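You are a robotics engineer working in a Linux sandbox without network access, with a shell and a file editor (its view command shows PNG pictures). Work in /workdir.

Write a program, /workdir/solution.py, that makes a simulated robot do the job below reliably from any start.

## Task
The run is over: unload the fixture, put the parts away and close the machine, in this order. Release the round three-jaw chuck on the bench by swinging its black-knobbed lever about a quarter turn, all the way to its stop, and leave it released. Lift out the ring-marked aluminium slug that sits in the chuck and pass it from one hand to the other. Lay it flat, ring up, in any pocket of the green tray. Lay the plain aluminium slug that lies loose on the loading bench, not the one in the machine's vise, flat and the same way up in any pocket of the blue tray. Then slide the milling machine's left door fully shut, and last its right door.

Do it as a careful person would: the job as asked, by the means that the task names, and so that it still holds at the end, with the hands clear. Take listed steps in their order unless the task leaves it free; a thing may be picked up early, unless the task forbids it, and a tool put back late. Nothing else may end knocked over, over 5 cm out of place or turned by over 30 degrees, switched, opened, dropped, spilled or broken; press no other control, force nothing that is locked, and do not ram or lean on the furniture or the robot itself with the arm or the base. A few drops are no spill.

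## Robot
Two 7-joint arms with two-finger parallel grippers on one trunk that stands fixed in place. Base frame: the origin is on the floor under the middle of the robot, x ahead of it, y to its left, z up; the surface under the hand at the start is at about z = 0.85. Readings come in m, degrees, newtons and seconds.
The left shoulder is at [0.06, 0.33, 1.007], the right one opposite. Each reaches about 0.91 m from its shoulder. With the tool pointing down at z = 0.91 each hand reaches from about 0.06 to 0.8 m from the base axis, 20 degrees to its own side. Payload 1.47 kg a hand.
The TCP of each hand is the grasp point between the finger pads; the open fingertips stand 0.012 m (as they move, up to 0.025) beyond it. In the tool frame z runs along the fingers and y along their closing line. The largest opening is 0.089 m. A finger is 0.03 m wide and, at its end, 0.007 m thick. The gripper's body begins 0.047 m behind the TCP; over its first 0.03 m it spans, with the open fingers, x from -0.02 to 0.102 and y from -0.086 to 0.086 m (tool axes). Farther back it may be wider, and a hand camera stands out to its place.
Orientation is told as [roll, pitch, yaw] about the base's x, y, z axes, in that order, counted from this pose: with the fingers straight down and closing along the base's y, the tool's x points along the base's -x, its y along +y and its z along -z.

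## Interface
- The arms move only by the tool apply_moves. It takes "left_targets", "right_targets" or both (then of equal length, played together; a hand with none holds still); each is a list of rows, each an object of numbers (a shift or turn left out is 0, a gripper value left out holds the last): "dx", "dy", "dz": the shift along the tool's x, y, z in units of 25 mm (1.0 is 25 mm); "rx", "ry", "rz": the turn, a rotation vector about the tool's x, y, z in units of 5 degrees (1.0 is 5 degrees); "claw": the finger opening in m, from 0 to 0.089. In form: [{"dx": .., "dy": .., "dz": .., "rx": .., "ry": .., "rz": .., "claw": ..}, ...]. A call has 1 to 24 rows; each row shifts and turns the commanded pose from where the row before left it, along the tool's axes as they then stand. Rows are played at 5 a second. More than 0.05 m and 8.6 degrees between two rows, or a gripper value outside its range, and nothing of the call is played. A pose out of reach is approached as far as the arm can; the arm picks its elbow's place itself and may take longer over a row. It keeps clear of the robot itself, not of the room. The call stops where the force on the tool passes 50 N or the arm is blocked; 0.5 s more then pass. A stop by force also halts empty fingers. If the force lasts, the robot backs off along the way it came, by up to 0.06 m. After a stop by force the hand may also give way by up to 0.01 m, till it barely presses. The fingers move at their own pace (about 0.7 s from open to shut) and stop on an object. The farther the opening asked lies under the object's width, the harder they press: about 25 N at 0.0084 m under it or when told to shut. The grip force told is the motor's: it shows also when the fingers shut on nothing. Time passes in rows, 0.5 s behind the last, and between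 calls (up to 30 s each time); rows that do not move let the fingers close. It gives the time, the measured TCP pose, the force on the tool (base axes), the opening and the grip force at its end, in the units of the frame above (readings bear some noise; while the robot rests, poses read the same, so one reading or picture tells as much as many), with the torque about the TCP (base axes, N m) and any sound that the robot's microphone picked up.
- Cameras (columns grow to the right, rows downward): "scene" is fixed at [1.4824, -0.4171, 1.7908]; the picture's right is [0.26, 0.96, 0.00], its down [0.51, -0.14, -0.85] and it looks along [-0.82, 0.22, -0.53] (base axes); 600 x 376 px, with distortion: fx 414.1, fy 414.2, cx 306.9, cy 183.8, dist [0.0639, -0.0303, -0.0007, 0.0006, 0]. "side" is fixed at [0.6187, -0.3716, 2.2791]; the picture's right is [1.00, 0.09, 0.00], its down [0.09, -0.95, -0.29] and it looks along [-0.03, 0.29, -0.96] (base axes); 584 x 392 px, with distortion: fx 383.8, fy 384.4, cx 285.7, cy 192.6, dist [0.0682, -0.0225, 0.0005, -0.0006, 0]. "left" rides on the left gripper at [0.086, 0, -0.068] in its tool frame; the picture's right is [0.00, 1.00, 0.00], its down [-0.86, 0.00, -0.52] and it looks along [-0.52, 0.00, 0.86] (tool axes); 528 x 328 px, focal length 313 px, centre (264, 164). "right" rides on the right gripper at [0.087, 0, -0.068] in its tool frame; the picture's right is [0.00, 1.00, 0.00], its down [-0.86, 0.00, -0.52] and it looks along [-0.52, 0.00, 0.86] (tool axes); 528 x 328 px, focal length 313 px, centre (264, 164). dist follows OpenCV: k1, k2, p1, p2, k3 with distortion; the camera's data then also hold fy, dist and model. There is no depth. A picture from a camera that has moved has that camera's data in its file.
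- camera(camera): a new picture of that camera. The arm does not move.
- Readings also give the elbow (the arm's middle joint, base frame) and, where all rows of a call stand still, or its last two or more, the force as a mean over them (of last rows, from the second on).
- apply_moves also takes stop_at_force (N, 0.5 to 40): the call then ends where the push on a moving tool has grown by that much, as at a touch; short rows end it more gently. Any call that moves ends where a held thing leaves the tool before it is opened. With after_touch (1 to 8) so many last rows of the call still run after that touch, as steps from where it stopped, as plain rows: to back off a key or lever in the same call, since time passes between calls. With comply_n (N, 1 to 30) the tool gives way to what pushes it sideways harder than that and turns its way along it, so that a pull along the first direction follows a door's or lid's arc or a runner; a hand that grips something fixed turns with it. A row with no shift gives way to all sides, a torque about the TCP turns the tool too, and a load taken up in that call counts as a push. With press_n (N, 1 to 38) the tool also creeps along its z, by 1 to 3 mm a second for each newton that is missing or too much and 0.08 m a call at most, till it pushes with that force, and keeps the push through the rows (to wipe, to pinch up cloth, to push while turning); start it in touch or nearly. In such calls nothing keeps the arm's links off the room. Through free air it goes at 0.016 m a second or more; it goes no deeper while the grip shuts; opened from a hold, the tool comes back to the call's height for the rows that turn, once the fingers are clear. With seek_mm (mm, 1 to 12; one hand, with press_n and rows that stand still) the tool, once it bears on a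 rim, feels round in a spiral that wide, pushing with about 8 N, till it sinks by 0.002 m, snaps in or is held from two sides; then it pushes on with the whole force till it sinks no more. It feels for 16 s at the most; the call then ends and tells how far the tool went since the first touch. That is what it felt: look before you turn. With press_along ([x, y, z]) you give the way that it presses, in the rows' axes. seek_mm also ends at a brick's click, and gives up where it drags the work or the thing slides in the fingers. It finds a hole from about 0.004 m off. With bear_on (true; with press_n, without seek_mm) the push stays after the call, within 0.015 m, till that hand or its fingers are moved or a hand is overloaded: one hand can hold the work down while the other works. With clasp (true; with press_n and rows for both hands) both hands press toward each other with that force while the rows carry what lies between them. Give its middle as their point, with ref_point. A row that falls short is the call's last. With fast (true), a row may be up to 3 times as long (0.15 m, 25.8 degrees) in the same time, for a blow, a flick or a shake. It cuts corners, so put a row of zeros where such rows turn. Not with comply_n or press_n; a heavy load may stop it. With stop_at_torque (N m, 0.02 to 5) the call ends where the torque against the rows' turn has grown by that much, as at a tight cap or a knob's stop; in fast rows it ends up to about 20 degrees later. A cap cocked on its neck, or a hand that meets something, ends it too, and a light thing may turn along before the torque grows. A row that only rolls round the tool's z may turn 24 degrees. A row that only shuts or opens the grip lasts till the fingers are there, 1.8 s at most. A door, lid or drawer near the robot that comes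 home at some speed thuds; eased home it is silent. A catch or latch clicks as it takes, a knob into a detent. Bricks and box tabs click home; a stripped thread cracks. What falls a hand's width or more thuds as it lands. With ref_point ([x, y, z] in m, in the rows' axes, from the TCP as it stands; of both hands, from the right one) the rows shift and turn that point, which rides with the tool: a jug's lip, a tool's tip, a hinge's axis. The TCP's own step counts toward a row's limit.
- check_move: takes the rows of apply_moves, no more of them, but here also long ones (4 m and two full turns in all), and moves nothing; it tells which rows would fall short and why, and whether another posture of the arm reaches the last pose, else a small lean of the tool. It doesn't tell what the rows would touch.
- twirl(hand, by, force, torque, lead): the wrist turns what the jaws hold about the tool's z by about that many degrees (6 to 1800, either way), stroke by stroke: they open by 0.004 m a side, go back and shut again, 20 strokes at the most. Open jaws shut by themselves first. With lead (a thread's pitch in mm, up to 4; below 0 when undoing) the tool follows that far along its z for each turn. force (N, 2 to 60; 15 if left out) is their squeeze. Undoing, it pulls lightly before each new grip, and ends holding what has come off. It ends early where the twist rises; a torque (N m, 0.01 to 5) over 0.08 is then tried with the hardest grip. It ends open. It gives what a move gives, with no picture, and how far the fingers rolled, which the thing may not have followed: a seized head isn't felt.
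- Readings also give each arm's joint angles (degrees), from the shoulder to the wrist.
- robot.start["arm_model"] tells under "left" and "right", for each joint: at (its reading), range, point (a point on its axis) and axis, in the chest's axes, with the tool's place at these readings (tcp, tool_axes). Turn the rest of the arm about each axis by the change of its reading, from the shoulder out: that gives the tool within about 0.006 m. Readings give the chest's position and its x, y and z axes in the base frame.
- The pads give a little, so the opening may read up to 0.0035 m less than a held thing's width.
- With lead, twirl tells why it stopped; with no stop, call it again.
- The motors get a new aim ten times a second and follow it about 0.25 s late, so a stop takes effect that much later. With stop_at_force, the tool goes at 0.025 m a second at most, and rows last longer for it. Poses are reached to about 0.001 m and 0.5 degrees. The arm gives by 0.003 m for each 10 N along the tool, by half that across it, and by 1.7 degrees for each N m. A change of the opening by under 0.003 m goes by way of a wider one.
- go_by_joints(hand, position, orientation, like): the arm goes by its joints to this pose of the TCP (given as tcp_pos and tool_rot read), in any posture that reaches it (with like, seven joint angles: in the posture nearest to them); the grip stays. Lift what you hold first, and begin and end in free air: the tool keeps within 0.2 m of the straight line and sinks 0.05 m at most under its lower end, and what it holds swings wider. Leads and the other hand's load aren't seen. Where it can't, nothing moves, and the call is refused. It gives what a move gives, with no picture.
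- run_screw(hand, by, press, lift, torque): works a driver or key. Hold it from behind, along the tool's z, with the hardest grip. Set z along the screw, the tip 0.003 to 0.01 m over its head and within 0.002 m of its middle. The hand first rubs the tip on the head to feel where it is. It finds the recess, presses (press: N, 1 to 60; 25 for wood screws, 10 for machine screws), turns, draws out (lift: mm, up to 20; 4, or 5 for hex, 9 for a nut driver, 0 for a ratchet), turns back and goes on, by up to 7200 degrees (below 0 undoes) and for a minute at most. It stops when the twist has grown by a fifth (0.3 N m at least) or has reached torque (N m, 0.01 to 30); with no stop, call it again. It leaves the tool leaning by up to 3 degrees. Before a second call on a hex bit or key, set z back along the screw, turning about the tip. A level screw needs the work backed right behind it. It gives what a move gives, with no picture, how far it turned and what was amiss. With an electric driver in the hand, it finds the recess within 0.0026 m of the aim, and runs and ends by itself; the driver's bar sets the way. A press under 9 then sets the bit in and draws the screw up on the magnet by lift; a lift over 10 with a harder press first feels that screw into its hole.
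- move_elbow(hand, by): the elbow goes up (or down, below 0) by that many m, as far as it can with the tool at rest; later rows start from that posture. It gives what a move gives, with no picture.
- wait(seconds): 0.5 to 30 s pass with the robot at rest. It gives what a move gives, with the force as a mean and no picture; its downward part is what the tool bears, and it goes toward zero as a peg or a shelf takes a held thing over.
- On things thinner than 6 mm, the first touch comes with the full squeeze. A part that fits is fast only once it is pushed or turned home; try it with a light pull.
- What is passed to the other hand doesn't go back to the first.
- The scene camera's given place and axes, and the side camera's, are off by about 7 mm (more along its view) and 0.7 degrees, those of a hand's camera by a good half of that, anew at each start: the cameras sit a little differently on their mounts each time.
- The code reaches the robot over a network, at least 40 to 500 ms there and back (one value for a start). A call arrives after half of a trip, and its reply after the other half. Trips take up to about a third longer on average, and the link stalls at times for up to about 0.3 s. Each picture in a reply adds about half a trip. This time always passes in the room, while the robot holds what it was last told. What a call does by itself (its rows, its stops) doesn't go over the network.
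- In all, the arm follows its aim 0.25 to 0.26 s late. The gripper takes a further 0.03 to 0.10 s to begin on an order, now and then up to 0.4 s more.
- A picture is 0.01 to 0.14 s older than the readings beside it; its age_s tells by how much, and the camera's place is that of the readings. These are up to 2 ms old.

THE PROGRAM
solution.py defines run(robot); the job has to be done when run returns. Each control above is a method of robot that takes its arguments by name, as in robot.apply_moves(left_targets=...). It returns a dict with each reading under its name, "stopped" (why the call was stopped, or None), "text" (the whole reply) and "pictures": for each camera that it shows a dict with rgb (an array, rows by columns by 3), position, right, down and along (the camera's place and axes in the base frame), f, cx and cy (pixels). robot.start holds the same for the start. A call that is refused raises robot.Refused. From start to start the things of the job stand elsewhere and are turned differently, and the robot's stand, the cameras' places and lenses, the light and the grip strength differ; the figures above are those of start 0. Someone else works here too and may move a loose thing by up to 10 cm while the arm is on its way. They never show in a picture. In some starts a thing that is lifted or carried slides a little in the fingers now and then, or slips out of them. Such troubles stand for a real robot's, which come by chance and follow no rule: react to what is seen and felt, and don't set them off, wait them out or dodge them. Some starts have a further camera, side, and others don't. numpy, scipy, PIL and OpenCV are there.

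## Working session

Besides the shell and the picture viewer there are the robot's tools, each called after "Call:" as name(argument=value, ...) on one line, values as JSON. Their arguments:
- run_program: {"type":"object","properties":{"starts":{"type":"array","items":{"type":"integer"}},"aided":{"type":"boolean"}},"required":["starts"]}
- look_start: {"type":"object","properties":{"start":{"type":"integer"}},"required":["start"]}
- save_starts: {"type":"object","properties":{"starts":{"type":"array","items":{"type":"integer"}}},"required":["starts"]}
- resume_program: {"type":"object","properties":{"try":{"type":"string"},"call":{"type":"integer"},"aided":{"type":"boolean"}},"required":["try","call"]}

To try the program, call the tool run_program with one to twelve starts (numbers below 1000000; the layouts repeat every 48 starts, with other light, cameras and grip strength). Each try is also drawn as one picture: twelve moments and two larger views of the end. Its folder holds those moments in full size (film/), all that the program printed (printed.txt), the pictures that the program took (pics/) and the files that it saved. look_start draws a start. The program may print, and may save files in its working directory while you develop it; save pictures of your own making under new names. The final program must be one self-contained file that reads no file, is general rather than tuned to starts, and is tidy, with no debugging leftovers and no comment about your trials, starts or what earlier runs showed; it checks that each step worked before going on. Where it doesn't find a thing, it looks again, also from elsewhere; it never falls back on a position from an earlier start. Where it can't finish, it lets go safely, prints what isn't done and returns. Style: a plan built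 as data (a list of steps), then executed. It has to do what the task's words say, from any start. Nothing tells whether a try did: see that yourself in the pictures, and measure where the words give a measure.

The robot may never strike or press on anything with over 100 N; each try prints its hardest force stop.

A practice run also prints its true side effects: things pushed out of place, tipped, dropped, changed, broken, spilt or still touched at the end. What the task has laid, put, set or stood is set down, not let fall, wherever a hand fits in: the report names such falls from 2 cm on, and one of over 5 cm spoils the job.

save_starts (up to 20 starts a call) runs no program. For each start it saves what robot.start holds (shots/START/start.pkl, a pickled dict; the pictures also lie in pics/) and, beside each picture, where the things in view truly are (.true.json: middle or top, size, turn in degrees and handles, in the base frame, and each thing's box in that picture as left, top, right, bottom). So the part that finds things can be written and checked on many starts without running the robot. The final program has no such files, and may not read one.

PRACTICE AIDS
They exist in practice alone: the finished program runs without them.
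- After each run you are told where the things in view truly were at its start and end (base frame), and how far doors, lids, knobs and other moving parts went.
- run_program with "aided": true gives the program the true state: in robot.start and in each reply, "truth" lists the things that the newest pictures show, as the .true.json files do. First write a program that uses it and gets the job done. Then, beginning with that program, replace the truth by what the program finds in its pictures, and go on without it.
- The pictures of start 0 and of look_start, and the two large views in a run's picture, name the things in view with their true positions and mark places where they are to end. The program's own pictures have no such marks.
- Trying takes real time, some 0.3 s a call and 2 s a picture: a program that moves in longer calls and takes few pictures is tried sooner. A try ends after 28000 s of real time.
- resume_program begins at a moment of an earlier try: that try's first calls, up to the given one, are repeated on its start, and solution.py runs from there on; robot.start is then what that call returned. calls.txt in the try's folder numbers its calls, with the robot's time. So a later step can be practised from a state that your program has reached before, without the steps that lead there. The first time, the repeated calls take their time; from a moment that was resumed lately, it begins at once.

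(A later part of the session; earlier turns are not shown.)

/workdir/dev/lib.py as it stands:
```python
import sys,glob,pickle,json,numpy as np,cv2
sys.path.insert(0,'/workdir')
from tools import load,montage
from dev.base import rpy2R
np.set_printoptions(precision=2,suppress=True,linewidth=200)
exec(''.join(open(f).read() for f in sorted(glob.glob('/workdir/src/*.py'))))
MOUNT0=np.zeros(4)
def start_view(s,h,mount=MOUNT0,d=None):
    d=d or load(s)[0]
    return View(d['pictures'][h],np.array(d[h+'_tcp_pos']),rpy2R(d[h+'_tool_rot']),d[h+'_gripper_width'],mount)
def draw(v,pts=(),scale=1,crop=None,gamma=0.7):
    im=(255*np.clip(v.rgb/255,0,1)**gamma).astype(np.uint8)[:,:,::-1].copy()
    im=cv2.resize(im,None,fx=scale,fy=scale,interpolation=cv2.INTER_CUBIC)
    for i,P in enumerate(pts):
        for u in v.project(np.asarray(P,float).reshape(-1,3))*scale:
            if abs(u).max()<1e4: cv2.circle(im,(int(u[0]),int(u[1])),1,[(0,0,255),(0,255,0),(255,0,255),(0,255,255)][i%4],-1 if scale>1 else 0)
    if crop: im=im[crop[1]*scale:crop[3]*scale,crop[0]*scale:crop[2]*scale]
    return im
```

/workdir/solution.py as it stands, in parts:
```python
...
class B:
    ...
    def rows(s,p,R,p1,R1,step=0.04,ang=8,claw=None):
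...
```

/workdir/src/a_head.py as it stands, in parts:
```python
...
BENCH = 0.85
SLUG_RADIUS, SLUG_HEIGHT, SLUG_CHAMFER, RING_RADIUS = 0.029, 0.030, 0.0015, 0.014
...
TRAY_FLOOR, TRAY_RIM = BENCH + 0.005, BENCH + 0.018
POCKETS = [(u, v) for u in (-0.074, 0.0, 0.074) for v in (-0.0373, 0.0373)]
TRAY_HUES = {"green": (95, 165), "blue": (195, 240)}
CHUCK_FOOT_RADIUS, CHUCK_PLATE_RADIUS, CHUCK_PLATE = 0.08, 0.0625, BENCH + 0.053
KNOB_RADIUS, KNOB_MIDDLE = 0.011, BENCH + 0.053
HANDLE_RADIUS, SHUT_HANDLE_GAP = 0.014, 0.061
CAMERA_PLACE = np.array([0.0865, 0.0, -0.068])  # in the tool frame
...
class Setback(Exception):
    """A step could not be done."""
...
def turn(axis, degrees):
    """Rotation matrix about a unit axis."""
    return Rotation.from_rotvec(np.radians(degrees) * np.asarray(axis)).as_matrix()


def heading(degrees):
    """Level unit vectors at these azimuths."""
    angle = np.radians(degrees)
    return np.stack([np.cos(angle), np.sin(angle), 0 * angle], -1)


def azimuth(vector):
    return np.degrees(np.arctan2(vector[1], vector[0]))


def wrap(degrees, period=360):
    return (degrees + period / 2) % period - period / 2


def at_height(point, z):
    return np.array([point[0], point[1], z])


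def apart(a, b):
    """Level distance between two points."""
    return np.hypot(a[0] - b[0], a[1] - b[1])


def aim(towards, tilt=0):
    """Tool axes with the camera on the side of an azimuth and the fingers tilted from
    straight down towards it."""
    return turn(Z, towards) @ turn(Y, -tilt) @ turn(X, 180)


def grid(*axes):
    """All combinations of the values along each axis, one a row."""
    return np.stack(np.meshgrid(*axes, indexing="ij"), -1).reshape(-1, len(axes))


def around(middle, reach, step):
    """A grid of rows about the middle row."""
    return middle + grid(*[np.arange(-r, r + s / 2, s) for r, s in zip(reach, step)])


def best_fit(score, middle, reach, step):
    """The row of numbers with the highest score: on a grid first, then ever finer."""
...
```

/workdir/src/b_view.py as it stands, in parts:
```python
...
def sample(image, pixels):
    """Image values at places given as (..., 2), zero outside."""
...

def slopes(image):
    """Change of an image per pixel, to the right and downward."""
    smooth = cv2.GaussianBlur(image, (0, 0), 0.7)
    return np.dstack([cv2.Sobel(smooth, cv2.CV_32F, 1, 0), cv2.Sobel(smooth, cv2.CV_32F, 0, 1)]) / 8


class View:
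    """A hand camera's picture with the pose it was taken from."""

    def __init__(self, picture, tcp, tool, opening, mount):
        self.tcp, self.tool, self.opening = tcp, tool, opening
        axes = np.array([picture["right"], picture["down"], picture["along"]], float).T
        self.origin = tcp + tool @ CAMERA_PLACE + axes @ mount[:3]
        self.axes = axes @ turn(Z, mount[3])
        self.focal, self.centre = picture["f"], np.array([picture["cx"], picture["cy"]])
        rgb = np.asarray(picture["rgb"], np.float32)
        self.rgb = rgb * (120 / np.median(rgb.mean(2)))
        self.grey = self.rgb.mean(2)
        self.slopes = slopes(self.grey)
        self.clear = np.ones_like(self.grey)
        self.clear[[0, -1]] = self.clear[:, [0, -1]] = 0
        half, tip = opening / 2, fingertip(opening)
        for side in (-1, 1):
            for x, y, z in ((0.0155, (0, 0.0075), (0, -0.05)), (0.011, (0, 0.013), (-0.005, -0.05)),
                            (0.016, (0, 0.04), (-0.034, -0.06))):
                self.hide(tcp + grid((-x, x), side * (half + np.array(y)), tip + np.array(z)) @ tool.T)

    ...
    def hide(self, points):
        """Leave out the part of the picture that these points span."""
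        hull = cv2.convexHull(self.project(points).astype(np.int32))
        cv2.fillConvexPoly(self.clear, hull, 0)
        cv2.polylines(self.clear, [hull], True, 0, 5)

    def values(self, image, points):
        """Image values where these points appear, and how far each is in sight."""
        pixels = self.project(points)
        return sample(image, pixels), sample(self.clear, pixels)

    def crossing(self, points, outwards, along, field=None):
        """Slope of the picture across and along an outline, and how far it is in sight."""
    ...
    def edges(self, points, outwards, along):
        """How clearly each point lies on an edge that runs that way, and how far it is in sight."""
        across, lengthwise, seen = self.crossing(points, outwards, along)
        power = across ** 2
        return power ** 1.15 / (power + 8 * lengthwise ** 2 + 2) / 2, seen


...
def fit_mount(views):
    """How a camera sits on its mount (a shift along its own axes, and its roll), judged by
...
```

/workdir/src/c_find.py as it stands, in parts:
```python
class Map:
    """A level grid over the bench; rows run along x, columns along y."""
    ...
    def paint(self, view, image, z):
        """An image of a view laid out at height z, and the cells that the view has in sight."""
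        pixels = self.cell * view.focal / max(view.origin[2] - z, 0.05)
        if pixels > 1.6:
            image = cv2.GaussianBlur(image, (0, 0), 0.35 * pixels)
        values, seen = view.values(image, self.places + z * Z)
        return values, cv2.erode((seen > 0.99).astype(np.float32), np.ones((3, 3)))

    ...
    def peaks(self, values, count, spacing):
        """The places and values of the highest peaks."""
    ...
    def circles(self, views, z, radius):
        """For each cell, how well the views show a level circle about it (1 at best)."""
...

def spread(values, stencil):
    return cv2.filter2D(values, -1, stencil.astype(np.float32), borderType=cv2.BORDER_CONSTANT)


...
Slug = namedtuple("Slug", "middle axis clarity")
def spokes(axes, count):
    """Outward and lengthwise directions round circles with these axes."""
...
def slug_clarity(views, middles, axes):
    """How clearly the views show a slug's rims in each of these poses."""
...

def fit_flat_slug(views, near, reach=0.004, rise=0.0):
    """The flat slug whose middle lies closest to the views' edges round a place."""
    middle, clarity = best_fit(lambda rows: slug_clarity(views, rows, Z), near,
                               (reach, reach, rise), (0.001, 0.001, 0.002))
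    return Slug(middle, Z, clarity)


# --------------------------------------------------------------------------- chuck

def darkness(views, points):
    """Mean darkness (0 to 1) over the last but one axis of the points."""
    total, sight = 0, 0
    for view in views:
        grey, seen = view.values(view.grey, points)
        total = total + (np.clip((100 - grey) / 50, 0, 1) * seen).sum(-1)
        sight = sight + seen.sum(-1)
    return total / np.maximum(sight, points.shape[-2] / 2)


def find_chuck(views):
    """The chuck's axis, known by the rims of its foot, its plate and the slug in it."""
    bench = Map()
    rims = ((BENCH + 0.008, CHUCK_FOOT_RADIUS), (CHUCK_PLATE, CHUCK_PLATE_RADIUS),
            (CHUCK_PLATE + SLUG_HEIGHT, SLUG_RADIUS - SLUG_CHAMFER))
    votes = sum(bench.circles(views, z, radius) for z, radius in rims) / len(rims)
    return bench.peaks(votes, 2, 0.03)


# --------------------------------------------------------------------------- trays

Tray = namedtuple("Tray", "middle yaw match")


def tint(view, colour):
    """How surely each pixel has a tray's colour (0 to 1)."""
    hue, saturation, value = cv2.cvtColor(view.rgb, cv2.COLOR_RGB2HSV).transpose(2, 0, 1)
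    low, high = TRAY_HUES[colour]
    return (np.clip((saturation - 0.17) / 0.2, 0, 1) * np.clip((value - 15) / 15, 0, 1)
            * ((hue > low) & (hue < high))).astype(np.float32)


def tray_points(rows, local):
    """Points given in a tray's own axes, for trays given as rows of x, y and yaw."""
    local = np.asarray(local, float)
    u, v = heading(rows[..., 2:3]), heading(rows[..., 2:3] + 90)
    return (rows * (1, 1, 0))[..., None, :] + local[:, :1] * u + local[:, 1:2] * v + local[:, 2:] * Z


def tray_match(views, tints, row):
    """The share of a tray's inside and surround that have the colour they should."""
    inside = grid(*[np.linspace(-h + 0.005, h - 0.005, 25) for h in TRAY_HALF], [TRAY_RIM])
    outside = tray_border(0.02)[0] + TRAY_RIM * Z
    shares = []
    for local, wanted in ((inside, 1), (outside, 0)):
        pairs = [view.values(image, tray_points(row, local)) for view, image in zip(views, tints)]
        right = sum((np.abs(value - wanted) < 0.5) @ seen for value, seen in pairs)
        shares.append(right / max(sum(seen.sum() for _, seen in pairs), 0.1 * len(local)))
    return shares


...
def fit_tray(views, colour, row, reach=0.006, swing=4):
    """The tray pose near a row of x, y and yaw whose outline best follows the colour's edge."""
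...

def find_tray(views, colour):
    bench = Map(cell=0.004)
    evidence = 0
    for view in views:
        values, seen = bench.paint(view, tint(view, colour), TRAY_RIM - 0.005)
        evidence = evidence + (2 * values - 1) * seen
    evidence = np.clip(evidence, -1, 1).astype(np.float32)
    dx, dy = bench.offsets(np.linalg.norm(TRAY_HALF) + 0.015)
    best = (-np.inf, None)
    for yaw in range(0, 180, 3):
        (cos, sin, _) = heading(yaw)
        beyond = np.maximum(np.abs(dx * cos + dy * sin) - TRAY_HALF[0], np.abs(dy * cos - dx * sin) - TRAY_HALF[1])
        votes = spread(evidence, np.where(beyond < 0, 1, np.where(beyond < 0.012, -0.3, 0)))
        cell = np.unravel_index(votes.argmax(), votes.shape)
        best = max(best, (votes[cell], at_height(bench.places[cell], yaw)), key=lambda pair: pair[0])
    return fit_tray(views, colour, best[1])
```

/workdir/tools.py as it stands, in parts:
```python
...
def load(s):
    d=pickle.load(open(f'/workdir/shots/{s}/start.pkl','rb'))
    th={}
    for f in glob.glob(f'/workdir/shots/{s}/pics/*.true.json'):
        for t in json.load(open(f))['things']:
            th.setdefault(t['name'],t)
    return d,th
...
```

```bash
cd /workdir && python - <<'EOF'
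s=open('src/b_view.py').read()
s=s.replace('''    def __init__(self, picture, tcp, tool, opening, mount):''','''    def __init__(self, picture, tcp, tool, opening, mount, cast):''')
s=s.replace('''        rgb = np.asarray(picture["rgb"], np.float32)
''','''        rgb = np.asarray(picture["rgb"], np.float32) / np.float32(cast)
''')
s=s.replace('''def slopes(image):''','''def colour_cast(picture):
    """A camera's colour cast, from a picture that shows mostly the grey bench."""
    rgb = np.asarray(picture["rgb"], np.float32).reshape(-1, 3) + 1
    return np.median(rgb / rgb.mean(1, keepdims=True), axis=0)


def slopes(image):''')
open('src/b_view.py','w').write(s)
s=open('dev/lib.py').read().replace("d[h+'_gripper_width'],mount)","d[h+'_gripper_width'],mount,colour_cast(d['pictures'][h]))")
open('dev/lib.py','w').write(s)

s=open('src/c_find.py').read()
s=s.replace('''

def spread(values, stencil):''','''
    def room(self, views, unseen_is_free=False):
        """For each cell, how far the bare bench reaches round it."""
        taken = np.zeros(self.places.shape[:2], bool)
        known = np.full_like(taken, unseen_is_free)
        for view in views:
            rgb, seen = self.paint(view, view.rgb, BENCH + 0.01)
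            grey = rgb.mean(2)
            edge = np.linalg.norm(slopes(grey), axis=2) > 8
            taken |= (seen > 0) & (edge | (grey < 55) | (np.ptp(rgb, axis=2) > 0.3 * grey))
            known |= seen > 0
        taken = cv2.medianBlur(taken.astype(np.uint8), 3) > 0
        return cv2.distanceTransform((known & ~taken).astype(np.uint8), cv2.DIST_L2, 5) * self.cell

    def at(self, values, points):
        """The values of the cells under these points, zero outside."""
        return sample(values, ((points[..., :2] - self.places[0, 0, :2]) / self.cell + 0.5)[..., ::-1])


def spread(values, stencil):''')
a=s.index('def fit_flat_slug'); b=s.index('# --------------------------------------------------------------------------- chuck')
s=s[:a]+'''def fit_flat_slug(views, near, reach=0.004, rise=0.0):
    """The flat slug round a place that best follows the views' edges."""
    middle, clarity = best_fit(lambda rows: slug_clarity(views, rows, Z), near,
                               (reach, reach, rise), (0.001, 0.001, 0.002))
    return Slug(middle, Z, clarity)


def flat_slugs(views, area):
    """Slugs that lie flat on the bench or in a tray, the clearest first."""
    z = BENCH + SLUG_HEIGHT / 2
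    places = area.peaks(area.circles(views, BENCH + SLUG_HEIGHT + 0.002, SLUG_RADIUS - 0.001), 5, 0.02)
    slugs = [fit_flat_slug(views, at_height(place, z)) for place, _ in places]
    return sorted(slugs, key=lambda slug: -slug.clarity)


def fit_held_slug(view, offset, pitch=0.0):
    """The slug between a hand's fingers: its middle in the tool frame, and how far it has
    swivelled about the closing line."""
    def poses(rows):
        middles = rows[:, :3] @ view.tool.T + view.tcp
        angles = np.radians(rows[:, 3:])
        return middles, (np.cos(angles) * Z + np.sin(angles) * X) @ view.tool.T

    row, clarity = best_fit(lambda rows: slug_clarity([view], *poses(rows)), np.append(offset, pitch),
                            (0.009, 0, 0.012, 20), (0.001, 0.001, 0.001, 4))
    return row[:3], row[3], clarity


def ring_clarity(views, slug):
    """How clearly the best view shows a ring on the slug's upper face (1 at best)."""
    outwards, along = spokes(slug.axis, 32)
    face = slug.middle + slug.axis * SLUG_HEIGHT / 2
    shifts = around(np.zeros(2), (0.007, 0.007), (0.0005, 0.0005)) @ outwards[[0, 8]]
    best = 0
    for view, radius in itertools.product(views, RING_RADIUS + np.arange(-0.0015, 0.002, 0.0005)):
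        across, lengthwise, seen = view.crossing(face + shifts[:, None] + radius * outwards, outwards, along)
        best = max(best, ((across ** 2 - lengthwise ** 2) / (across ** 2 + lengthwise ** 2 + 2) * seen).mean(1).max())
    return best


'''+s[b:]
a=s.index('def find_chuck'); b=s.index('# --------------------------------------------------------------------------- trays')
s=s[:a]+'''def find_chuck(views):
    """The chuck's axis and how clearly it shows: a dark foot, and above it the rims of the
    plate and of the slug."""
    bench = Map()
    rims = (bench.circles(views, CHUCK_PLATE, CHUCK_PLATE_RADIUS)
            + bench.circles(views, CHUCK_PLATE + SLUG_HEIGHT, SLUG_RADIUS - SLUG_CHAMFER))
    skirt = 0.074 * heading(np.arange(0, 360, 10)) + (BENCH + 0.015) * Z
    return max(((place, (votes + darkness(views, place + skirt)) / 3) for place, votes in bench.peaks(rims, 6, 0.03)),
               key=lambda pair: pair[1])


def find_jaws(views, chuck):
    """The azimuth of one of the three jaws."""
    angles = np.arange(0, 120)
    bars = heading(angles[:, None, None] + np.array([0, 120, 240])[:, None]) * np.linspace(0.04, 0.058, 6)[:, None]
    dark = darkness(views, at_height(chuck, CHUCK_PLATE + 0.012) + bars.reshape(len(angles), -1, 3))
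    return np.degrees(np.angle((dark - dark.mean()) @ np.exp(3j * np.radians(angles)))) / 3


def knob_contrast(views, places):
    """How much darker a knob at each place would be than what surrounds it."""
    total, count = 0, 0
    for view in views:
        sight = places - view.origin
        outwards, _ = spokes(sight / np.linalg.norm(sight, axis=1, keepdims=True), 16)
        inner, outer = (darkness([view], places[:, None] + radius * outwards)
                        for radius in (0.8 * KNOB_RADIUS, 1.7 * KNOB_RADIUS))
        seen = view.values(view.grey, places)[1]
        total, count = total + (inner - outer) * seen, count + seen
    return total / np.maximum(count, 1)


def find_knob(views, chuck):
    """The middle of the lever's knob, and its contrast."""
    places = around(at_height(chuck, KNOB_MIDDLE), (0.16, 0.16, 0), (0.002, 0.002, 1))
    places = places[np.abs(np.linalg.norm((places - chuck)[:, :2], axis=1) - 0.13) < 0.03]
    contrast = knob_contrast(views, places)
    best = places[contrast.argmax()]
    core = (contrast > 0.85 * contrast.max()) & (np.linalg.norm(places - best, axis=1) < KNOB_RADIUS)
    return places[core].mean(0), contrast.max()


'''+s[b:]
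s=s.replace('''def find_tray(views, colour):
''','''def find_tray(views, colour):
    """The tray of this colour, wherever the views show it."""
''')
s+='''

def pockets(tray):
    """The middles of a tray's pocket floors."""
    return tray_points(at_height(tray.middle, tray.yaw), [(u, v, TRAY_FLOOR) for u, v in POCKETS])
'''
open('src/c_find.py','w').write(s)
EOF
cat > src/e_arm.py <<'EOF'


# --------------------------------------------------------------------------- arms

WIDE_OPEN = 0.088
TOOL_AT_ZERO = np.diag([-1.0, 1.0, -1.0])


class Mishap(Setback):
    """Something went wrong that a new attempt may put right."""


class Arm:
    """One arm: its readings, its kinematics, its moves and its camera."""

    def __init__(self, robot, side, readings):
        self.robot, self.side, self.readings = robot, side, readings
        self.sign = 1 if side == "left" else -1
        self.holding = False
        self.mount, self.cast = np.zeros(4), colour_cast(robot.start["pictures"][side])
        model = robot.start["arm_model"][side]
        chest, origin = np.array(robot.start["chest axes"]).T, np.array(robot.start["chest position"])
        self.model_joints, self.limits = np.array(model["at"]), np.array(model["range"], float)
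        self.joint_points = np.array(model["point"]) @ chest.T + origin
        self.joint_axes = np.array(model["axis"]) @ chest.T
        self.model_tcp = chest @ model["tcp"] + origin
        self.model_tool = chest @ np.array(model["tool_axes"]).T

    def read(self, name):
        return np.array(self.readings[f"{self.side}_{name}"], float)

    @property
    def tcp(self):
        return self.read("tcp_pos")

    @property
    def tool(self):
        return Rotation.from_euler("xyz", self.read("tool_rot"), degrees=True).as_matrix() @ TOOL_AT_ZERO

    @property
    def opening(self):
        return float(self.read("gripper_width"))

    def outward(self, place):
        """The azimuth from the shoulder to a place."""
        return azimuth(place - self.joint_points[0])

    def forward(self, joints):
        """TCP, tool axes, and each joint's point and axis at these joint angles."""
        turns = Rotation.from_rotvec(self.joint_axes * np.radians(joints - self.model_joints)[:, None]).as_matrix()
        spin, shift, points, axes = np.eye(3), np.zeros(3), [], []
        for matrix, point, axis in zip(turns, self.joint_points, self.joint_axes):
            points.append(spin @ point + shift)
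            axes.append(spin @ axis)
            shift, spin = shift + spin @ (point - matrix @ point), spin @ matrix
        return spin @ self.model_tcp + shift, spin @ self.model_tool, np.array(points), np.array(axes)

    def posture(self, tcp, tool):
        """Joint angles that reach a pose with the elbow up and a little bent, or None."""
        joints = np.array([-self.sign * self.outward(tcp), 20, 0, 90, 0, 60, 0])
        low, high = self.limits[:, 0] + 5, self.limits[:, 1] - 5
        low[3] = 32
        for _ in range(40):
            place, axes, points, directions = self.forward(joints)
            error = np.r_[tcp - place, 0.3 * Rotation.from_matrix(tool @ axes.T).as_rotvec()]
            if np.linalg.norm(error) < 0.0005:
                return joints
            jacobian = np.vstack([np.cross(directions, place - points).T, 0.3 * directions.T])
            jacobian[:, 2] = 0
            change = jacobian.T @ np.linalg.solve(jacobian @ jacobian.T + 2e-4 * np.eye(6), error)
            joints = np.clip(joints + np.degrees(change) * min(1, 0.4 / np.abs(change).max()), low, high)
        return None

    def reaches(self, tcp, tool):
        return self.posture(tcp, tool) is not None

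    def command(self, control, **arguments):
        """Call a control of the robot; tell why it was stopped, if it was."""
        self.readings.update(getattr(self.robot, control)(**arguments))
        self.check_hold()
        return self.readings["stopped"]

    def check_hold(self):
        if self.holding and not self.pinches(2 * SLUG_RADIUS):
            self.holding = False
            raise Mishap(f"the slug left the {self.side} hand")

    def pinches(self, width):
        return abs(self.opening - width) < 0.005

    def move(self, *poses, step=0.03, **options):
        """Straight lines through poses (TCP, tool axes); tell why they were stopped, if they were."""
        rows, (tcp, tool) = [], (self.tcp, self.tool)
        for goal, goal_tool in poses:
            spin = Rotation.from_matrix(tool.T @ goal_tool).as_rotvec()
            count = int(np.ceil(max(np.linalg.norm(goal - tcp) / step, np.degrees(np.linalg.norm(spin)) / 8, 1)))
            for index in range(count):
                axes = tool @ Rotation.from_rotvec(spin * index / count).as_matrix()
                numbers = np.r_[axes.T @ (goal - tcp) / 0.025, np.degrees(spin) / 5] / count
                rows.append(dict(zip(("dx", "dy", "dz", "rx", "ry", "rz"), numbers.tolist())))
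            tcp, tool = goal, goal_tool
        for first in range(0, len(rows), 24):
            stopped = self.command("apply_moves", **{f"{self.side}_targets": rows[first:first + 24]}, **options)
            if stopped:
                return stopped
        return None

    def go(self, tcp, tool=None, **options):
        """A straight move that has to arrive."""
        tool = self.tool if tool is None else tool
        stopped = self.move((tcp, tool), **options)
        if stopped or np.linalg.norm(self.tcp - tcp) > 0.012:
            raise Mishap(f"the {self.side} hand did not arrive ({stopped or 'it fell short'})")

    def feel(self, tcp, force, step=0.003):
        """A slow straight move that ends at a touch; tell whether it touched."""
        return self.move((tcp, self.tool), step=step, stop_at_force=force) is not None

    def travel(self, tcp, tool, splits=3):
        """Through free air by the joints, in hops that stay close to the straight line."""
        goal, start, here = self.posture(tcp, tool), self.read("joint angles"), self.tcp
        if goal is None:
            raise Mishap(f"the {self.side} hand cannot reach {np.round(tcp, 2)}")
        shares = np.linspace(0, 1, 9)[:, None]
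        path = np.array([self.forward(joints)[0] for joints in start + shares * (goal - start)])
        strays = (np.linalg.norm(path - (here + shares * (tcp - here)), axis=1).max() > 0.06
                  or path[:, 2].min() < min(here[2], tcp[2]) - 0.012)
        if strays and splits and np.linalg.norm(tcp - here) > 0.1:
            half = Rotation.from_rotvec(Rotation.from_matrix(self.tool.T @ tool).as_rotvec() / 2).as_matrix()
            if self.reaches((here + tcp) / 2, self.tool @ half):
                self.travel((here + tcp) / 2, self.tool @ half, splits - 1)
                return self.travel(tcp, tool, splits - 1)
        angles = Rotation.from_matrix(tool @ TOOL_AT_ZERO).as_euler("xyz", degrees=True)
        try:
            stopped = self.command("go_by_joints", hand=self.side, position=tcp.tolist(),
                                   orientation=angles.tolist(), like=goal.tolist())
        except self.robot.Refused:
            return self.go(tcp, tool)
        if stopped:
            raise Mishap(f"the {self.side} hand did not arrive ({stopped})")

    def rise(self, z):
        """Straight up to at least this height."""
        if self.tcp[2] < z - 0.005:
            self.move((at_height(self.tcp, z), self.tool))

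    def claw(self, opening):
        """Set the fingers; with an opening above zero they let go."""
        if opening > 0:
            self.holding = False
        if opening == 0 or abs(self.opening - opening) > 0.002:
            self.command("apply_moves", **{f"{self.side}_targets": [{"claw": opening}]})

    def grip_slug(self):
        self.claw(0)
        self.holding = self.pinches(2 * SLUG_RADIUS)
        if not self.holding:
            raise Mishap(f"the {self.side} hand did not get hold of the slug")

    def picture(self):
        """The latest pose with a new picture, as View takes them."""
        return self.robot.camera(camera=self.side)["pictures"][self.side], self.tcp, self.tool, self.opening

    def view(self, shot):
        return View(*shot, self.mount, self.cast)

    def look(self):
        return self.view(self.picture())

    def look_down(self, place, height, towards=None):
        """Take a picture from straight above a place."""
        tool = aim(self.outward(place) if towards is None else towards, CAMERA_TILT)
        self.travel(at_height(place, BENCH + height) - tool @ CAMERA_PLACE, tool)
        return self.look()

    def park(self):
        self.rise(CARRY_HEIGHT)
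        self.travel(np.array([0.40, 0.40 * self.sign, 1.16]), aim(0, CAMERA_TILT))
EOF
sed -i 's/^CAMERA_PLACE = .*/CAMERA_PLACE, CAMERA_TILT = np.array([0.0865, 0.0, -0.068]), 31  # in the tool frame\nCARRY_HEIGHT = BENCH + 0.125  # of the TCP/' src/a_head.py
cat > src/f_job.py <<'EOF'


# --------------------------------------------------------------------------- the job

ATTEMPTS = 6
DEEP_GRIP = np.array([-0.006, 0, 0.012])  # the slug's middle in the tool frame: clear of the chuck's jaws
SHALLOW_GRIP = np.array([0, 0, 0.021])    # leaves the fingertips above a tray's rim
SIDE_GRIP = np.array([-0.001, 0, 0.012])
SLUG_SEEN = 0.62


def attempts(action, recover):
    """Do an action; after a mishap, recover and do it again."""
    for _ in range(ATTEMPTS):
        try:
            return action()
        except Mishap as mishap:
            last = mishap
            print(f"Trying again: {mishap}.")
            recover()
    raise Setback(last)


class Job:
    def __init__(self, robot):
        self.readings = dict(robot.start)
        self.arms = {side: Arm(robot, side, self.readings) for side in ("left", "right")}
        self.overview = []
        self.chuck = None
        self.trays, self.slugs, self.handles = {}, {}, {}

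    # ----- looking

    def survey(self):
        first = {side: (self.readings["pictures"][side], arm.tcp, arm.tool, arm.opening)
                 for side, arm in self.arms.items()}
        for side, arm in self.arms.items():
            arm.travel(np.array([0.37, 0.34 * arm.sign, 1.22]), aim(0, CAMERA_TILT))
            shots = [first[side], arm.picture()]
            arm.mount, _ = fit_mount([arm.view(shot) for shot in shots])
            self.overview += [arm.view(shot) for shot in shots]
        self.chuck, clarity = find_chuck(self.overview)
        note("chuck", self.chuck, clarity)
        for colour in TRAY_HUES:
            self.trays[colour] = find_tray(self.overview, colour)
            note(colour, self.trays[colour])
        slugs = [slug for slug in flat_slugs(self.overview, Map()) if apart(slug.middle, self.chuck) > 0.1]
        note("plain", slugs[0], slugs[1].clarity)
        self.slugs["plain"] = slugs[0].middle

    # ----- chuck

    def release_chuck(self, side):
        arm = self.arms[side]
        view = arm.look_down(self.chuck, 0.28)
        self.chuck, clarity = find_chuck([view])
        self.chuck = at_height(fit_flat_slug([view], at_height(self.chuck, CHUCK_PLATE + SLUG_HEIGHT / 2)).middle, 0)
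        self.jaw = find_jaws([view], self.chuck)
        knob, contrast = find_knob([view], self.chuck)
        note("chuck", self.chuck, clarity, "jaw", self.jaw, "knob", knob, contrast)
        lead = wrap(azimuth(knob - self.chuck) - 45 - arm.outward(self.chuck), 180) + 45 + arm.outward(self.chuck)
        arm.claw(0.05)
        arm.travel(at_height(knob, CARRY_HEIGHT), aim(lead))
        knob, contrast = find_knob([arm.look()], self.chuck)
        note("knob", knob, contrast)
        start, radius, z = azimuth(knob - self.chuck), apart(knob, self.chuck), KNOB_MIDDLE + 0.012
        arm.go(at_height(knob, z), stop_at_force=8)
        arm.claw(2 * KNOB_RADIUS + 0.005)

        def arc(*angles):
            return [(at_height(self.chuck + radius * heading(start - angle), z), aim(lead - angle))
                    for angle in angles]

        stopped = (arm.move(*arc(*range(5, 81, 5)), stop_at_force=20)
                   or arm.move(*arc(*np.arange(81, 115, 1.5)), stop_at_force=12))
        swing = wrap(start - azimuth(arm.tcp - self.chuck))
        note("swing", swing, stopped)
        arm.claw(0.05)
        arm.rise(CARRY_HEIGHT + 0.015)
        note("knob", find_knob([arm.look()], self.chuck))
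        self.slugs["ring-marked"] = at_height(self.chuck, CHUCK_PLATE + SLUG_HEIGHT / 2)

    # ----- slugs

    def locate(self, arm, name):
        """Hover over a slug and find it there."""
        arm.claw(WIDE_OPEN)
        for _ in range(4):
            place = self.slugs[name]
            in_chuck = apart(place, self.chuck) < 0.01
            towards = arm.outward(place)
            if in_chuck:
                towards += wrap(self.jaw - towards, 120)
            arm.rise(CARRY_HEIGHT)
            arm.travel(at_height(place, max(CARRY_HEIGHT, place[2] + 0.075)), aim(towards))
            view = arm.look()
            if in_chuck:
                slug = fit_flat_slug([view], place, 0.01)
            else:
                slug = flat_slugs([view], Map(place[:2], (0.15, 0.15)))[0]
                if slug.clarity < SLUG_SEEN:
                    slug = flat_slugs([arm.look_down(place, 0.35)], Map(place[:2], (0.25, 0.25)))[0]
                    note("wide", name, slug)
                    if slug.clarity < SLUG_SEEN:
                        raise Setback("lost")
                    self.slugs[name] = slug.middle
                    continue
            note("located", name, slug, "ring", ring_clarity([view], slug))
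            self.slugs[name] = slug.middle
            if apart(slug.middle, place) < 0.025:
                return slug, view, towards
        raise Setback("lost")

    def pick(self, arm, slug, towards, grip):
        tool = aim(towards)
        tcp = slug.middle - tool @ grip
        arm.go(at_height(tcp, arm.tcp[2]), tool)
        arm.go(tcp, tool, stop_at_force=6)
        check = fit_flat_slug([arm.look()], slug.middle, 0.008)
        note("between", check)
        if check.clarity < SLUG_SEEN:
            raise Mishap("the slug is no longer between the fingers")
        arm.grip_slug()
        arm.go(at_height(tcp, CARRY_HEIGHT), tool, step=0.02)

    def in_hand(self, arm, name, grip, pitch=0):
        view = arm.look()
        offset, swivel, clarity = fit_held_slug(view, grip, pitch)
        note("held", name, arm.tcp + arm.tool @ offset, "offset", offset, swivel, clarity)
        return view, offset, swivel

    def meeting_place(self, giver, taker):
        """A bare spot that both hands reach, and the frame in which the slug is offered there."""
        middle = np.array([0.62, 0.05 * taker.sign, 0])
        area = Map(middle[:2], (0.2, 0.3))
        room = area.room([taker.look_down(middle, 0.38)])
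        spots = area.places[::5, ::5].reshape(-1, 3)
        options = []
        for yaw in (-20, -5, 10):
            frame = turn(Z, yaw * giver.sign) @ turn(X, -30 * giver.sign)
            back = -heading(giver.sign * (98 + yaw))
            fit = np.min([area.at(room, spots + distance * back) - need
                          for distance, need in ((0, 0.06), (0.07, 0.05), (0.13, 0.03))], axis=0)
            options += [(min(value, 0.03) - 0.05 * apart(spot, middle), spot, frame)
                        for value, spot in zip(fit, spots) if value > -0.02]
        for value, spot, frame in sorted(options, key=lambda option: -option[0]):
            spot = at_height(spot, BENCH + 0.07)
            if (taker.reaches(at_height(spot, CARRY_HEIGHT) + 0.015 * X, aim(taker.outward(spot)))
                    and giver.reaches(spot + 0.015 * X, frame @ aim(0))
                    and taker.reaches(spot, frame @ aim(98 * giver.sign, 100))):
                note("spot", spot, value, azimuth(frame[:, 0]))
                return spot, frame
        raise Setback("no free spot")

    def pass_slug(self, name, giver, taker):
        giver, taker = self.arms[giver], self.arms[taker]
        spot, frame = self.meeting_place(giver, taker)
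        taking = frame @ aim(98 * giver.sign, 100)
        waiting = spot - 0.14 * taking[:, 2] + 0.05 * Z

        def hand_over():
            taker.claw(0.08)
            taker.travel(waiting, taking)
            slug, view, towards = self.locate(giver, name)
            self.pick(giver, slug, towards, DEEP_GRIP)
            self.in_hand(giver, name, DEEP_GRIP)
            offering = frame @ aim(0)
            giver.travel(at_height(spot + 0.07 * heading(giver.outward(spot) + 180), CARRY_HEIGHT),
                         aim(azimuth(frame[:, 0])))
            giver.go(spot - offering @ DEEP_GRIP, offering, step=0.02)
            _, offset, swivel = self.in_hand(giver, name, DEEP_GRIP)
            tcp = giver.tcp + giver.tool @ offset - taking @ SIDE_GRIP
            taker.go(tcp - 0.06 * taking[:, 2], taking)
            taker.go(tcp, taking, stop_at_force=5)
            taker.grip_slug()
            giver.claw(0.07)
            giver.go(giver.tcp - 0.05 * giver.tool[:, 2], stop_at_force=8)

        def recover():
            self.slugs[name] = at_height(giver.tcp, BENCH + SLUG_HEIGHT / 2)
            giver.claw(WIDE_OPEN)

        attempts(hand_over, recover)
        giver.rise(CARRY_HEIGHT + 0.04)
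        self.slugs[name] = at_height(spot, BENCH + SLUG_HEIGHT / 2)
        try:
            self.in_hand(taker, name, SIDE_GRIP, -100)
            taker.go(at_height(taker.tcp, BENCH + 0.05), aim(azimuth(taking[:, 2]), 68))
            taker.feel(at_height(taker.tcp, BENCH + 0.015), 4)
        except Mishap as mishap:
            note(mishap)
        taker.claw(0.075)
        taker.rise(CARRY_HEIGHT)
        giver.park()

    def stow(self, name, side, colour):
        arm = self.arms[side]

        def lay():
            slug, view, towards = self.locate(arm, name)
            self.pick(arm, slug, towards, SHALLOW_GRIP)
            self.in_hand(arm, name, SHALLOW_GRIP)
            tray = self.trays[colour]
            index = min(range(len(POCKETS)), key=lambda i: apart(pockets(tray)[i], slug.middle))
            pocket = pockets(tray)[index]
            tool = aim(arm.outward(pocket))
            arm.travel(at_height(pocket - 0.03 * tool[:, 0], CARRY_HEIGHT), tool)
            for height in (TRAY_RIM + 0.012, TRAY_RIM + 0.004):
                view, offset, swivel = self.in_hand(arm, name, SHALLOW_GRIP)
                view.hide(arm.tcp + arm.tool @ offset + np.vstack([0.031 * heading(np.arange(0, 360, 20)) + z * Z for z in (-0.016, 0.016)]))
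                tray = fit_tray([view], colour, at_height(tray.middle, tray.yaw), 0.008, 2)
                note(colour, tray)
                pocket = pockets(tray)[index]
                arm.go(at_height(pocket, height + SLUG_HEIGHT / 2) - tool @ offset, tool, step=0.02)
            self.trays[colour] = tray
            arm.feel(arm.tcp - 0.025 * Z, 4)
            note("depth", arm.tcp + arm.tool @ offset - pocket)
            self.slugs[name] = pocket + SLUG_HEIGHT / 2 * Z
            arm.claw(0.072)
            arm.rise(CARRY_HEIGHT)
            view = arm.look()
            slug = fit_flat_slug([view], self.slugs[name], 0.008, 0.012)
            note("stowed", name, slug, "ring", ring_clarity([view], slug), slug.middle - self.slugs[name])

        def recover():
            self.slugs[name] = at_height(arm.tcp, BENCH + SLUG_HEIGHT / 2)
            arm.claw(WIDE_OPEN)

        attempts(lay, recover)
        arm.claw(WIDE_OPEN)
        arm.park()

    # ----- doors

    def find_handles(self):
        for side, arm in self.arms.items():
            views = []
            for y, towards in ((0.20, 20), (0.38, 0), (0.56, -20)):
                arm.travel(np.array([0.58, y * arm.sign, 1.2]), aim(towards * arm.sign, 100))
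                views.append(arm.look())
            self.handles[side] = find_handle(views, side)

    def shut_door(self, side):
        arm = self.arms[side]
        handle = at_height(self.handles[side], 1.11)
        shut = at_height(handle, 1.11)
        shut[1] = np.mean([place[1] for place in self.handles.values()]) + arm.sign * SHUT_HANDLE_GAP / 2

        def pose(place, back=0.0):
            tool = aim(arm.outward(place), 80)
            return place - (0.010 + back) * tool[:, 2], tool

        arm.travel(*pose(handle, 0.14))
        arm.look()
        arm.claw(0.065)
        arm.go(*pose(handle, 0.05))
        arm.go(*pose(handle), stop_at_force=8)
        arm.claw(0)
        note("handle width", arm.opening, arm.read("wrist_force"))
        arm.claw(0.034)
        inward = -arm.sign * Y
        stopped = (arm.move(*[pose(place) for place in np.linspace(handle, shut - 0.015 * inward, 9)[1:]],
                            step=0.025, stop_at_force=30)
                   or arm.move(pose(shut + 0.02 * inward), step=0.002, stop_at_force=15))
        here = arm.tcp + 0.010 * arm.tool[:, 2]
        note("door", side, here - shut, stopped)
        arm.go(*pose(here - 0.004 * inward))
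        arm.claw(0.042)
        arm.go(*pose(here - 0.004 * inward, 0.05), stop_at_force=12)
        arm.go(*pose(here, 0.2))
        arm.claw(WIDE_OPEN)
        arm.look()
        arm.park()


PLAN = [
    ("look the bench over", Job.survey, ()),
    ("release the chuck", Job.release_chuck, ("left",)),
    ("pass the ring-marked slug from hand to hand", Job.pass_slug, ("ring-marked", "left", "right")),
    ("lay the ring-marked slug in the green tray", Job.stow, ("ring-marked", "right", "green")),
    ("lay the plain slug in the blue tray", Job.stow, ("plain", "left", "blue")),
    ("find the door handles", Job.find_handles, ()),
    ("shut the left door", Job.shut_door, ("left",)),
    ("shut the right door", Job.shut_door, ("right",)),
]


def run(robot):
    job = Job(robot)
    for index, (_, step, arguments) in enumerate(PLAN):
        try:
            step(job, *arguments)
        except (Setback, robot.Refused) as reason:
            print(f"Stopped: {reason}. Not done: {'; '.join(name for name, _, _ in PLAN[index:])}.")
            return
    print("The job is done.")
EOF
cat > dev/hook.py <<'EOF'


# ===== development hook (not part of the final program) =====
import sys as _sys, pickle as _pickle, traceback as _tb, time as _time
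_LOG = open('log.txt', 'w'); _DATA = []; _KNOWN = {}; _STATE = {}
np.set_printoptions(precision=4, suppress=True, linewidth=250)
def _fmt(a):
    if isinstance(a, (float, np.floating)): return '%.3f' % a
    if isinstance(a, (tuple, list)): return '(' + ' '.join(_fmt(b) for b in a) + ')'
    return str(a)[:110]
def note(*a): print('*', *[_fmt(b) for b in a], file=_LOG, flush=True)
def _truth(r):
    t = r.get('truth') or []
    t = t['things'] if isinstance(t, dict) else t
    for x in t:
        o = _KNOWN.get(x['name'])
        if o and 'top' in x and np.linalg.norm(np.subtract(x['top'], o['top'])) > 0.003:
            print('MOVED', x['name'], o['top'], o['yaw'], x['top'], x['yaw'], file=_LOG)
        _KNOWN[x['name']] = x
    return t
def _who(): return '<'.join(f.name for f in _tb.extract_stack()[::-1] if f.name not in ('_who', '_command', '_picture', 'command', 'look', 'move', 'attempts', 'run', '_run'))[:44]
_c0 = Arm.command
def _command(self, control, **k):
    try: return _c0(self, control, **k)
    finally:
        r = self.readings; _STATE['n'] = _STATE.get('n', 0) + 1
        print(_STATE['n'], _who(), self.side[0], 't', r['time_s'], self.tcp, 'F', r[self.side + '_wrist_force'], 'w', self.opening, 'q', [int(v) for v in self.read('joint angles')], (r['stopped'] or '')[:120], r.get('sound', ''), file=_LOG, flush=True)
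Arm.command = _command
def _picture(self):
    r = self.robot.camera(camera=self.side); t = _truth(r); _STATE['n'] = _STATE.get('n', 0) + 1
    shot = (dict(r['pictures'][self.side]), self.tcp, self.tool, self.opening)
    _DATA.append(dict(tag=_who(), hand=self.side, shot=shot, truth=t, known=dict(_KNOWN), holding=self.holding))
    print(_STATE['n'], 'pic', len(_DATA) - 1, *['%s %s tilt %s' % (x['name'][:5], x['centre'], x['tilt']) for x in t if 'slug' in x['name']], file=_LOG, flush=True)
    return shot
Arm.picture = _picture
_j0 = Job.__init__
def _jinit(self, robot):
    _j0(self, robot); _STATE['job'] = self; t = _truth(robot.start)
    for h, a in self.arms.items():
        if h in robot.start['pictures']:
            _DATA.append(dict(tag='start', hand=h, shot=(dict(robot.start['pictures'][h]), a.tcp, a.tool, a.opening), truth=t, known=dict(_KNOWN), holding=False))
Job.__init__ = _jinit
if 'find_handle' not in globals():
    def find_handle(views, side): return np.array(_KNOWN[side + ' sliding door']['handles'][0])
_p0 = print
def print(*a, **k):
    _p0(*a, **k)
    if 'file' not in k: _p0('PRINT', *a, file=_LOG, flush=True)
_run = run
def run(robot):
    t0 = _time.process_time()
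    try: _run(robot)
    finally:
        note('cpu', _time.process_time() - t0)
        j = _STATE['job']
        for d in _DATA:
            p = d['shot'][0]; p['rgb'] = cv2.imencode('.png', np.ascontiguousarray(p['rgb']))[1]
        _pickle.dump(dict(data=_DATA, mount={h: a.mount for h, a in j.arms.items()}, cast={h: a.cast for h, a in j.arms.items()}), open('data.pkl', 'wb'))
EOF
cat > build.sh <<'EOF'
#!/bin/sh
cd /workdir; cat src/*.py dev/hook.py > solution.py; python -m py_compile solution.py
EOF
chmod +x build.sh; ./build.sh
cat >> dev/lib.py <<'EOF'
def run_data(folder):
    D=pickle.load(open(folder+'/data.pkl','rb'))
    for d in D['data']:
        d['shot'][0]['rgb']=cv2.imdecode(d['shot'][0]['rgb'],1); d['mount']=D['mount'][d['hand']]; d['cast']=D['cast'][d['hand']]
    return D['data']
def V(d): return View(*d['shot'],d['mount'],d['cast'])
RING='ring-marked aluminium slug'; PLAIN='round aluminium slug'
def note(*a): pass
EOF
python - <<'EOF'
from dev.lib import *
H={'green':[],'blue':[]}
for s in range(48):
    d,th=load(s)
    for h in('left','right'):
        v=start_view(s,h,d=d); hsv=cv2.cvtColor(v.rgb,cv2.COLOR_RGB2HSV)
        for col,n in(('green','done tray'),('blue','raw tray')):
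            P=tray_points(at_height(th[n]['top'],th[n]['yaw']),grid(np.linspace(-.09,.09,30),np.linspace(-.055,.055,20),[0.862]))
            val,seen=v.values(hsv,P)
            if (seen>0.99).sum()>200: H[col].append(np.percentile(val[seen>0.99],[2,50,98],axis=0).T.ravel())
for c in H: print(c,np.min(H[c],0),np.max(H[c],0),sep='\n')
EOF
```

```text
green
[127.6  132.6  134.9    0.24   0.3    0.46  32.84 114.46 127.69]
[135.37 137.04 140.34   0.43   0.49   0.87  95.35 176.68 198.49]
blue
[214.03 215.21 216.58   0.5    0.57   0.64  64.17 140.45 166.67]
[216.14 217.59 218.72   0.62   0.65   0.93 132.84 184.74 208.69]
```

```bash
cd /workdir && sed -i 's/^TRAY_HUES = .*/TRAY_HUES = {"green": (110, 160), "blue": (198, 228)}/' src/a_head.py && sed -i 's/(saturation - 0.17) \/ 0.2/(saturation - 0.13) \/ 0.16/' src/c_find.py && ./build.sh
```

```text
(no output)
```

Call:
run_program(starts=[0,1], aided=true)

```text
start 0: the program ran to its end; ended at 47 s after 20 calls; force stops 0; side effects: none; picture: runs/010_start0/film.png
truly, at the start (base frame, m): chuck lever middle [0.539, 0.251, 0.896], turned to 90.3 degrees (shut 0.0, open 100.0); ring-marked aluminium slug middle [0.64, 0.31, 0.918], turned -90.0 degrees; done tray top [0.313, -0.378, 0.855], turned -122.0 degrees; round aluminium slug middle [0.434, 0.463, 0.865], turned -158.0 degrees; raw tray top [0.326, -0.047, 0.855], turned 14.0 degrees; left sliding door middle [0.969, 0.491, 1.372], slid to 0.353 (shut 0.0, open 0.353); right sliding door middle [0.969, -0.627, 1.372], slid to 0.353 (shut 0.0, open 0.353)
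truly, at the end (base frame, m): chuck lever middle [0.582, 0.411, 0.896], turned to -0.0 degrees (shut 0.0, open 100.0); ring-marked aluminium slug middle [0.64, 0.31, 0.917], turned -90.0 degrees; done tray top [0.313, -0.378, 0.855], turned -122.0 degrees; round aluminium slug middle [0.434, 0.463, 0.865], turned -158.0 degrees; raw tray top [0.326, -0.047, 0.855], turned 14.0 degrees; left sliding door middle [0.969, 0.491, 1.372], slid to 0.353 (shut 0.0, open 0.353); right sliding door middle [0.969, -0.627, 1.372], slid to 0.353 (shut 0.0, open 0.353); left chuck jaw middle [0.614, 0.355, 0.911], slid to -0.0 (shut 0.0, open 0.01); rear chuck jaw middle [0.692, 0.31, 0.911], slid to -0.0 (shut 0.0, open 0.01); right chuck jaw middle [0.614, 0.265, 0.911], slid to -0.0 (shut 0.0, open 0.01); scrap tin middle [0.56, 0.61, 0.88], turned -90.0 degrees; aluminium offcut middle [0.578, 0.62, 0.859], turned -90.0 degrees; aluminium offcut middle [0.542, 0.62, 0.861], turned -90.0 degrees; sponge middle [0.57, -0.01, 0.866]; gauge plunger knob middle [0.8, 0.59, 1.049], slid to -0.0 (shut 0.0, open 0.015); job card middle [0.555, -0.16, 0.851], turned -87.0 degrees
truly, parts that move: chuck lever turns from 0 (shut) to 100 (open) degrees: 90.3 at the start, -0 to 90.3 on the way, -0 at the end; left sliding door slides from 0 (shut) to 353 (open) mm: 353 at the start, 353 to 353 on the way, 353 at the end; right sliding door slides from 0 (shut) to 353 (open) mm: 353 at the start, 353 to 353 on the way, 353 at the end; left chuck jaw slides from 0 (shut) to 10 (open) mm: 7.9 at the start, -0 to 7.9 on the way, -0 at the end; right chuck jaw slides from 0 (shut) to 10 (open) mm: 7.9 at the start, -0 to 7.9 on the way, -0 at the end; rear chuck jaw slides from 0 (shut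) to 10 (open) mm: 7.9 at the start, -0 to 7.9 on the way, -0 at the end; gauge plunger knob slides from 0 (shut) to 15 (open) mm: -0 at the start, -0 to -0 on the way, -0 at the end
Trying again: the right hand cannot reach [ 0.73 -0.23  1.02].
Trying again: the right hand cannot reach [ 0.73 -0.23  1.02].
Trying again: the right hand cannot reach [ 0.73 -0.23  1.02].
Trying again: the right hand cannot reach [ 0.73 -0.23  1.02].
Trying again: the right hand cannot reach [ 0.73 -0.23  1.02].
Trying again: the right hand cannot reach [ 0.73 -0.23  1.02].
Stopped: the right hand cannot reach [ 0.73 -0.23  1.02]. Not done: pass the ring-marked slug from hand to hand; lay the ring-marked slug in the green tray; lay the plain slug in the blue tray; find the door handles; shut the left door; shut the right door.

start 1: the program ran to its end; ended at 52 s after 21 calls; force stops 0; side effects: none; picture: runs/010_start1/film.png
truly, at the start (base frame, m): chuck lever middle [0.539, 0.401, 0.896], turned to 90.3 degrees (shut 0.0, open 100.0); ring-marked aluminium slug middle [0.64, 0.46, 0.918], turned -90.0 degrees; done tray top [0.336, -0.103, 0.855], turned -56.0 degrees; round aluminium slug middle [0.267, 0.623, 0.865], turned 84.0 degrees; raw tray top [0.367, 0.207, 0.855], turned 100.0 degrees; left sliding door middle [0.969, 0.641, 1.372], slid to 0.353 (shut 0.0, open 0.353); right sliding door middle [0.969, -0.476, 1.372], slid to 0.353 (shut 0.0, open 0.353)
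truly, at the end (base frame, m): chuck lever middle [0.582, 0.561, 0.896], turned to -0.0 degrees (shut 0.0, open 100.0); ring-marked aluminium slug middle [0.64, 0.46, 0.917], turned -90.0 degrees; done tray top [0.336, -0.103, 0.855], turned -56.0 degrees; round aluminium slug middle [0.267, 0.623, 0.865], turned 84.0 degrees; raw tray top [0.367, 0.207, 0.855], turned 100.0 degrees; left sliding door middle [0.969, 0.641, 1.372], slid to 0.353 (shut 0.0, open 0.353); right sliding door middle [0.969, -0.476, 1.372], slid to 0.353 (shut 0.0, open 0.353); left chuck jaw middle [0.614, 0.505, 0.911], slid to -0.0 (shut 0.0, open 0.01); rear chuck jaw middle [0.692, 0.46, 0.911], slid to -0.0 (shut 0.0, open 0.01); right chuck jaw middle [0.614, 0.415, 0.911], slid to -0.0 (shut 0.0, open 0.01); scrap tin middle [0.56, 0.76, 0.88], turned -90.0 degrees; aluminium offcut middle [0.578, 0.771, 0.859], turned -90.0 degrees; aluminium offcut middle [0.542, 0.77, 0.861], turned -90.0 degrees; inspection stamp middle [0.525, -0.15, 0.885], turned -85.0 degrees; job card middle [0.555, -0.01, 0.851], turned -87.0 degrees; gauge plunger knob middle [0.8, 0.74, 1.049], slid to -0.0 (shut 0.0, open 0.015)
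truly, parts that move: chuck lever turns from 0 (shut) to 100 (open) degrees: 90.3 at the start, -0 to 90.3 on the way, -0 at the end; left sliding door slides from 0 (shut) to 353 (open) mm: 353 at the start, 353 to 353 on the way, 353 at the end; right sliding door slides from 0 (shut) to 353 (open) mm: 353 at the start, 353 to 353 on the way, 353 at the end; right chuck jaw slides from 0 (shut) to 10 (open) mm: 7.9 at the start, -0 to 7.9 on the way, -0 at the end; left chuck jaw slides from 0 (shut) to 10 (open) mm: 7.9 at the start, -0 to 7.9 on the way, -0 at the end; rear chuck jaw slides from 0 (shut) to 10 (open) mm: 7.9 at the start, -0 to 7.9 on the way, -0 at the end; gauge plunger knob slides from 0 (shut) to 15 (open) mm: -0 at the start, -0 to -0 on the way, -0 at the end
Trying again: the right hand cannot reach [ 0.72 -0.2   1.02].
Trying again: the right hand cannot reach [ 0.72 -0.2   1.02].
Trying again: the right hand cannot reach [ 0.72 -0.2   1.02].
Trying again: the right hand cannot reach [ 0.72 -0.2   1.02].
Trying again: the right hand cannot reach [ 0.72 -0.2   1.02].
Trying again: the right hand cannot reach [ 0.72 -0.2   1.02].
Stopped: the right hand cannot reach [ 0.72 -0.2   1.02]. Not done: pass the ring-marked slug from hand to hand; lay the ring-marked slug in the green tray; lay the plain slug in the blue tray; find the door handles; shut the left door; shut the right door.
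```

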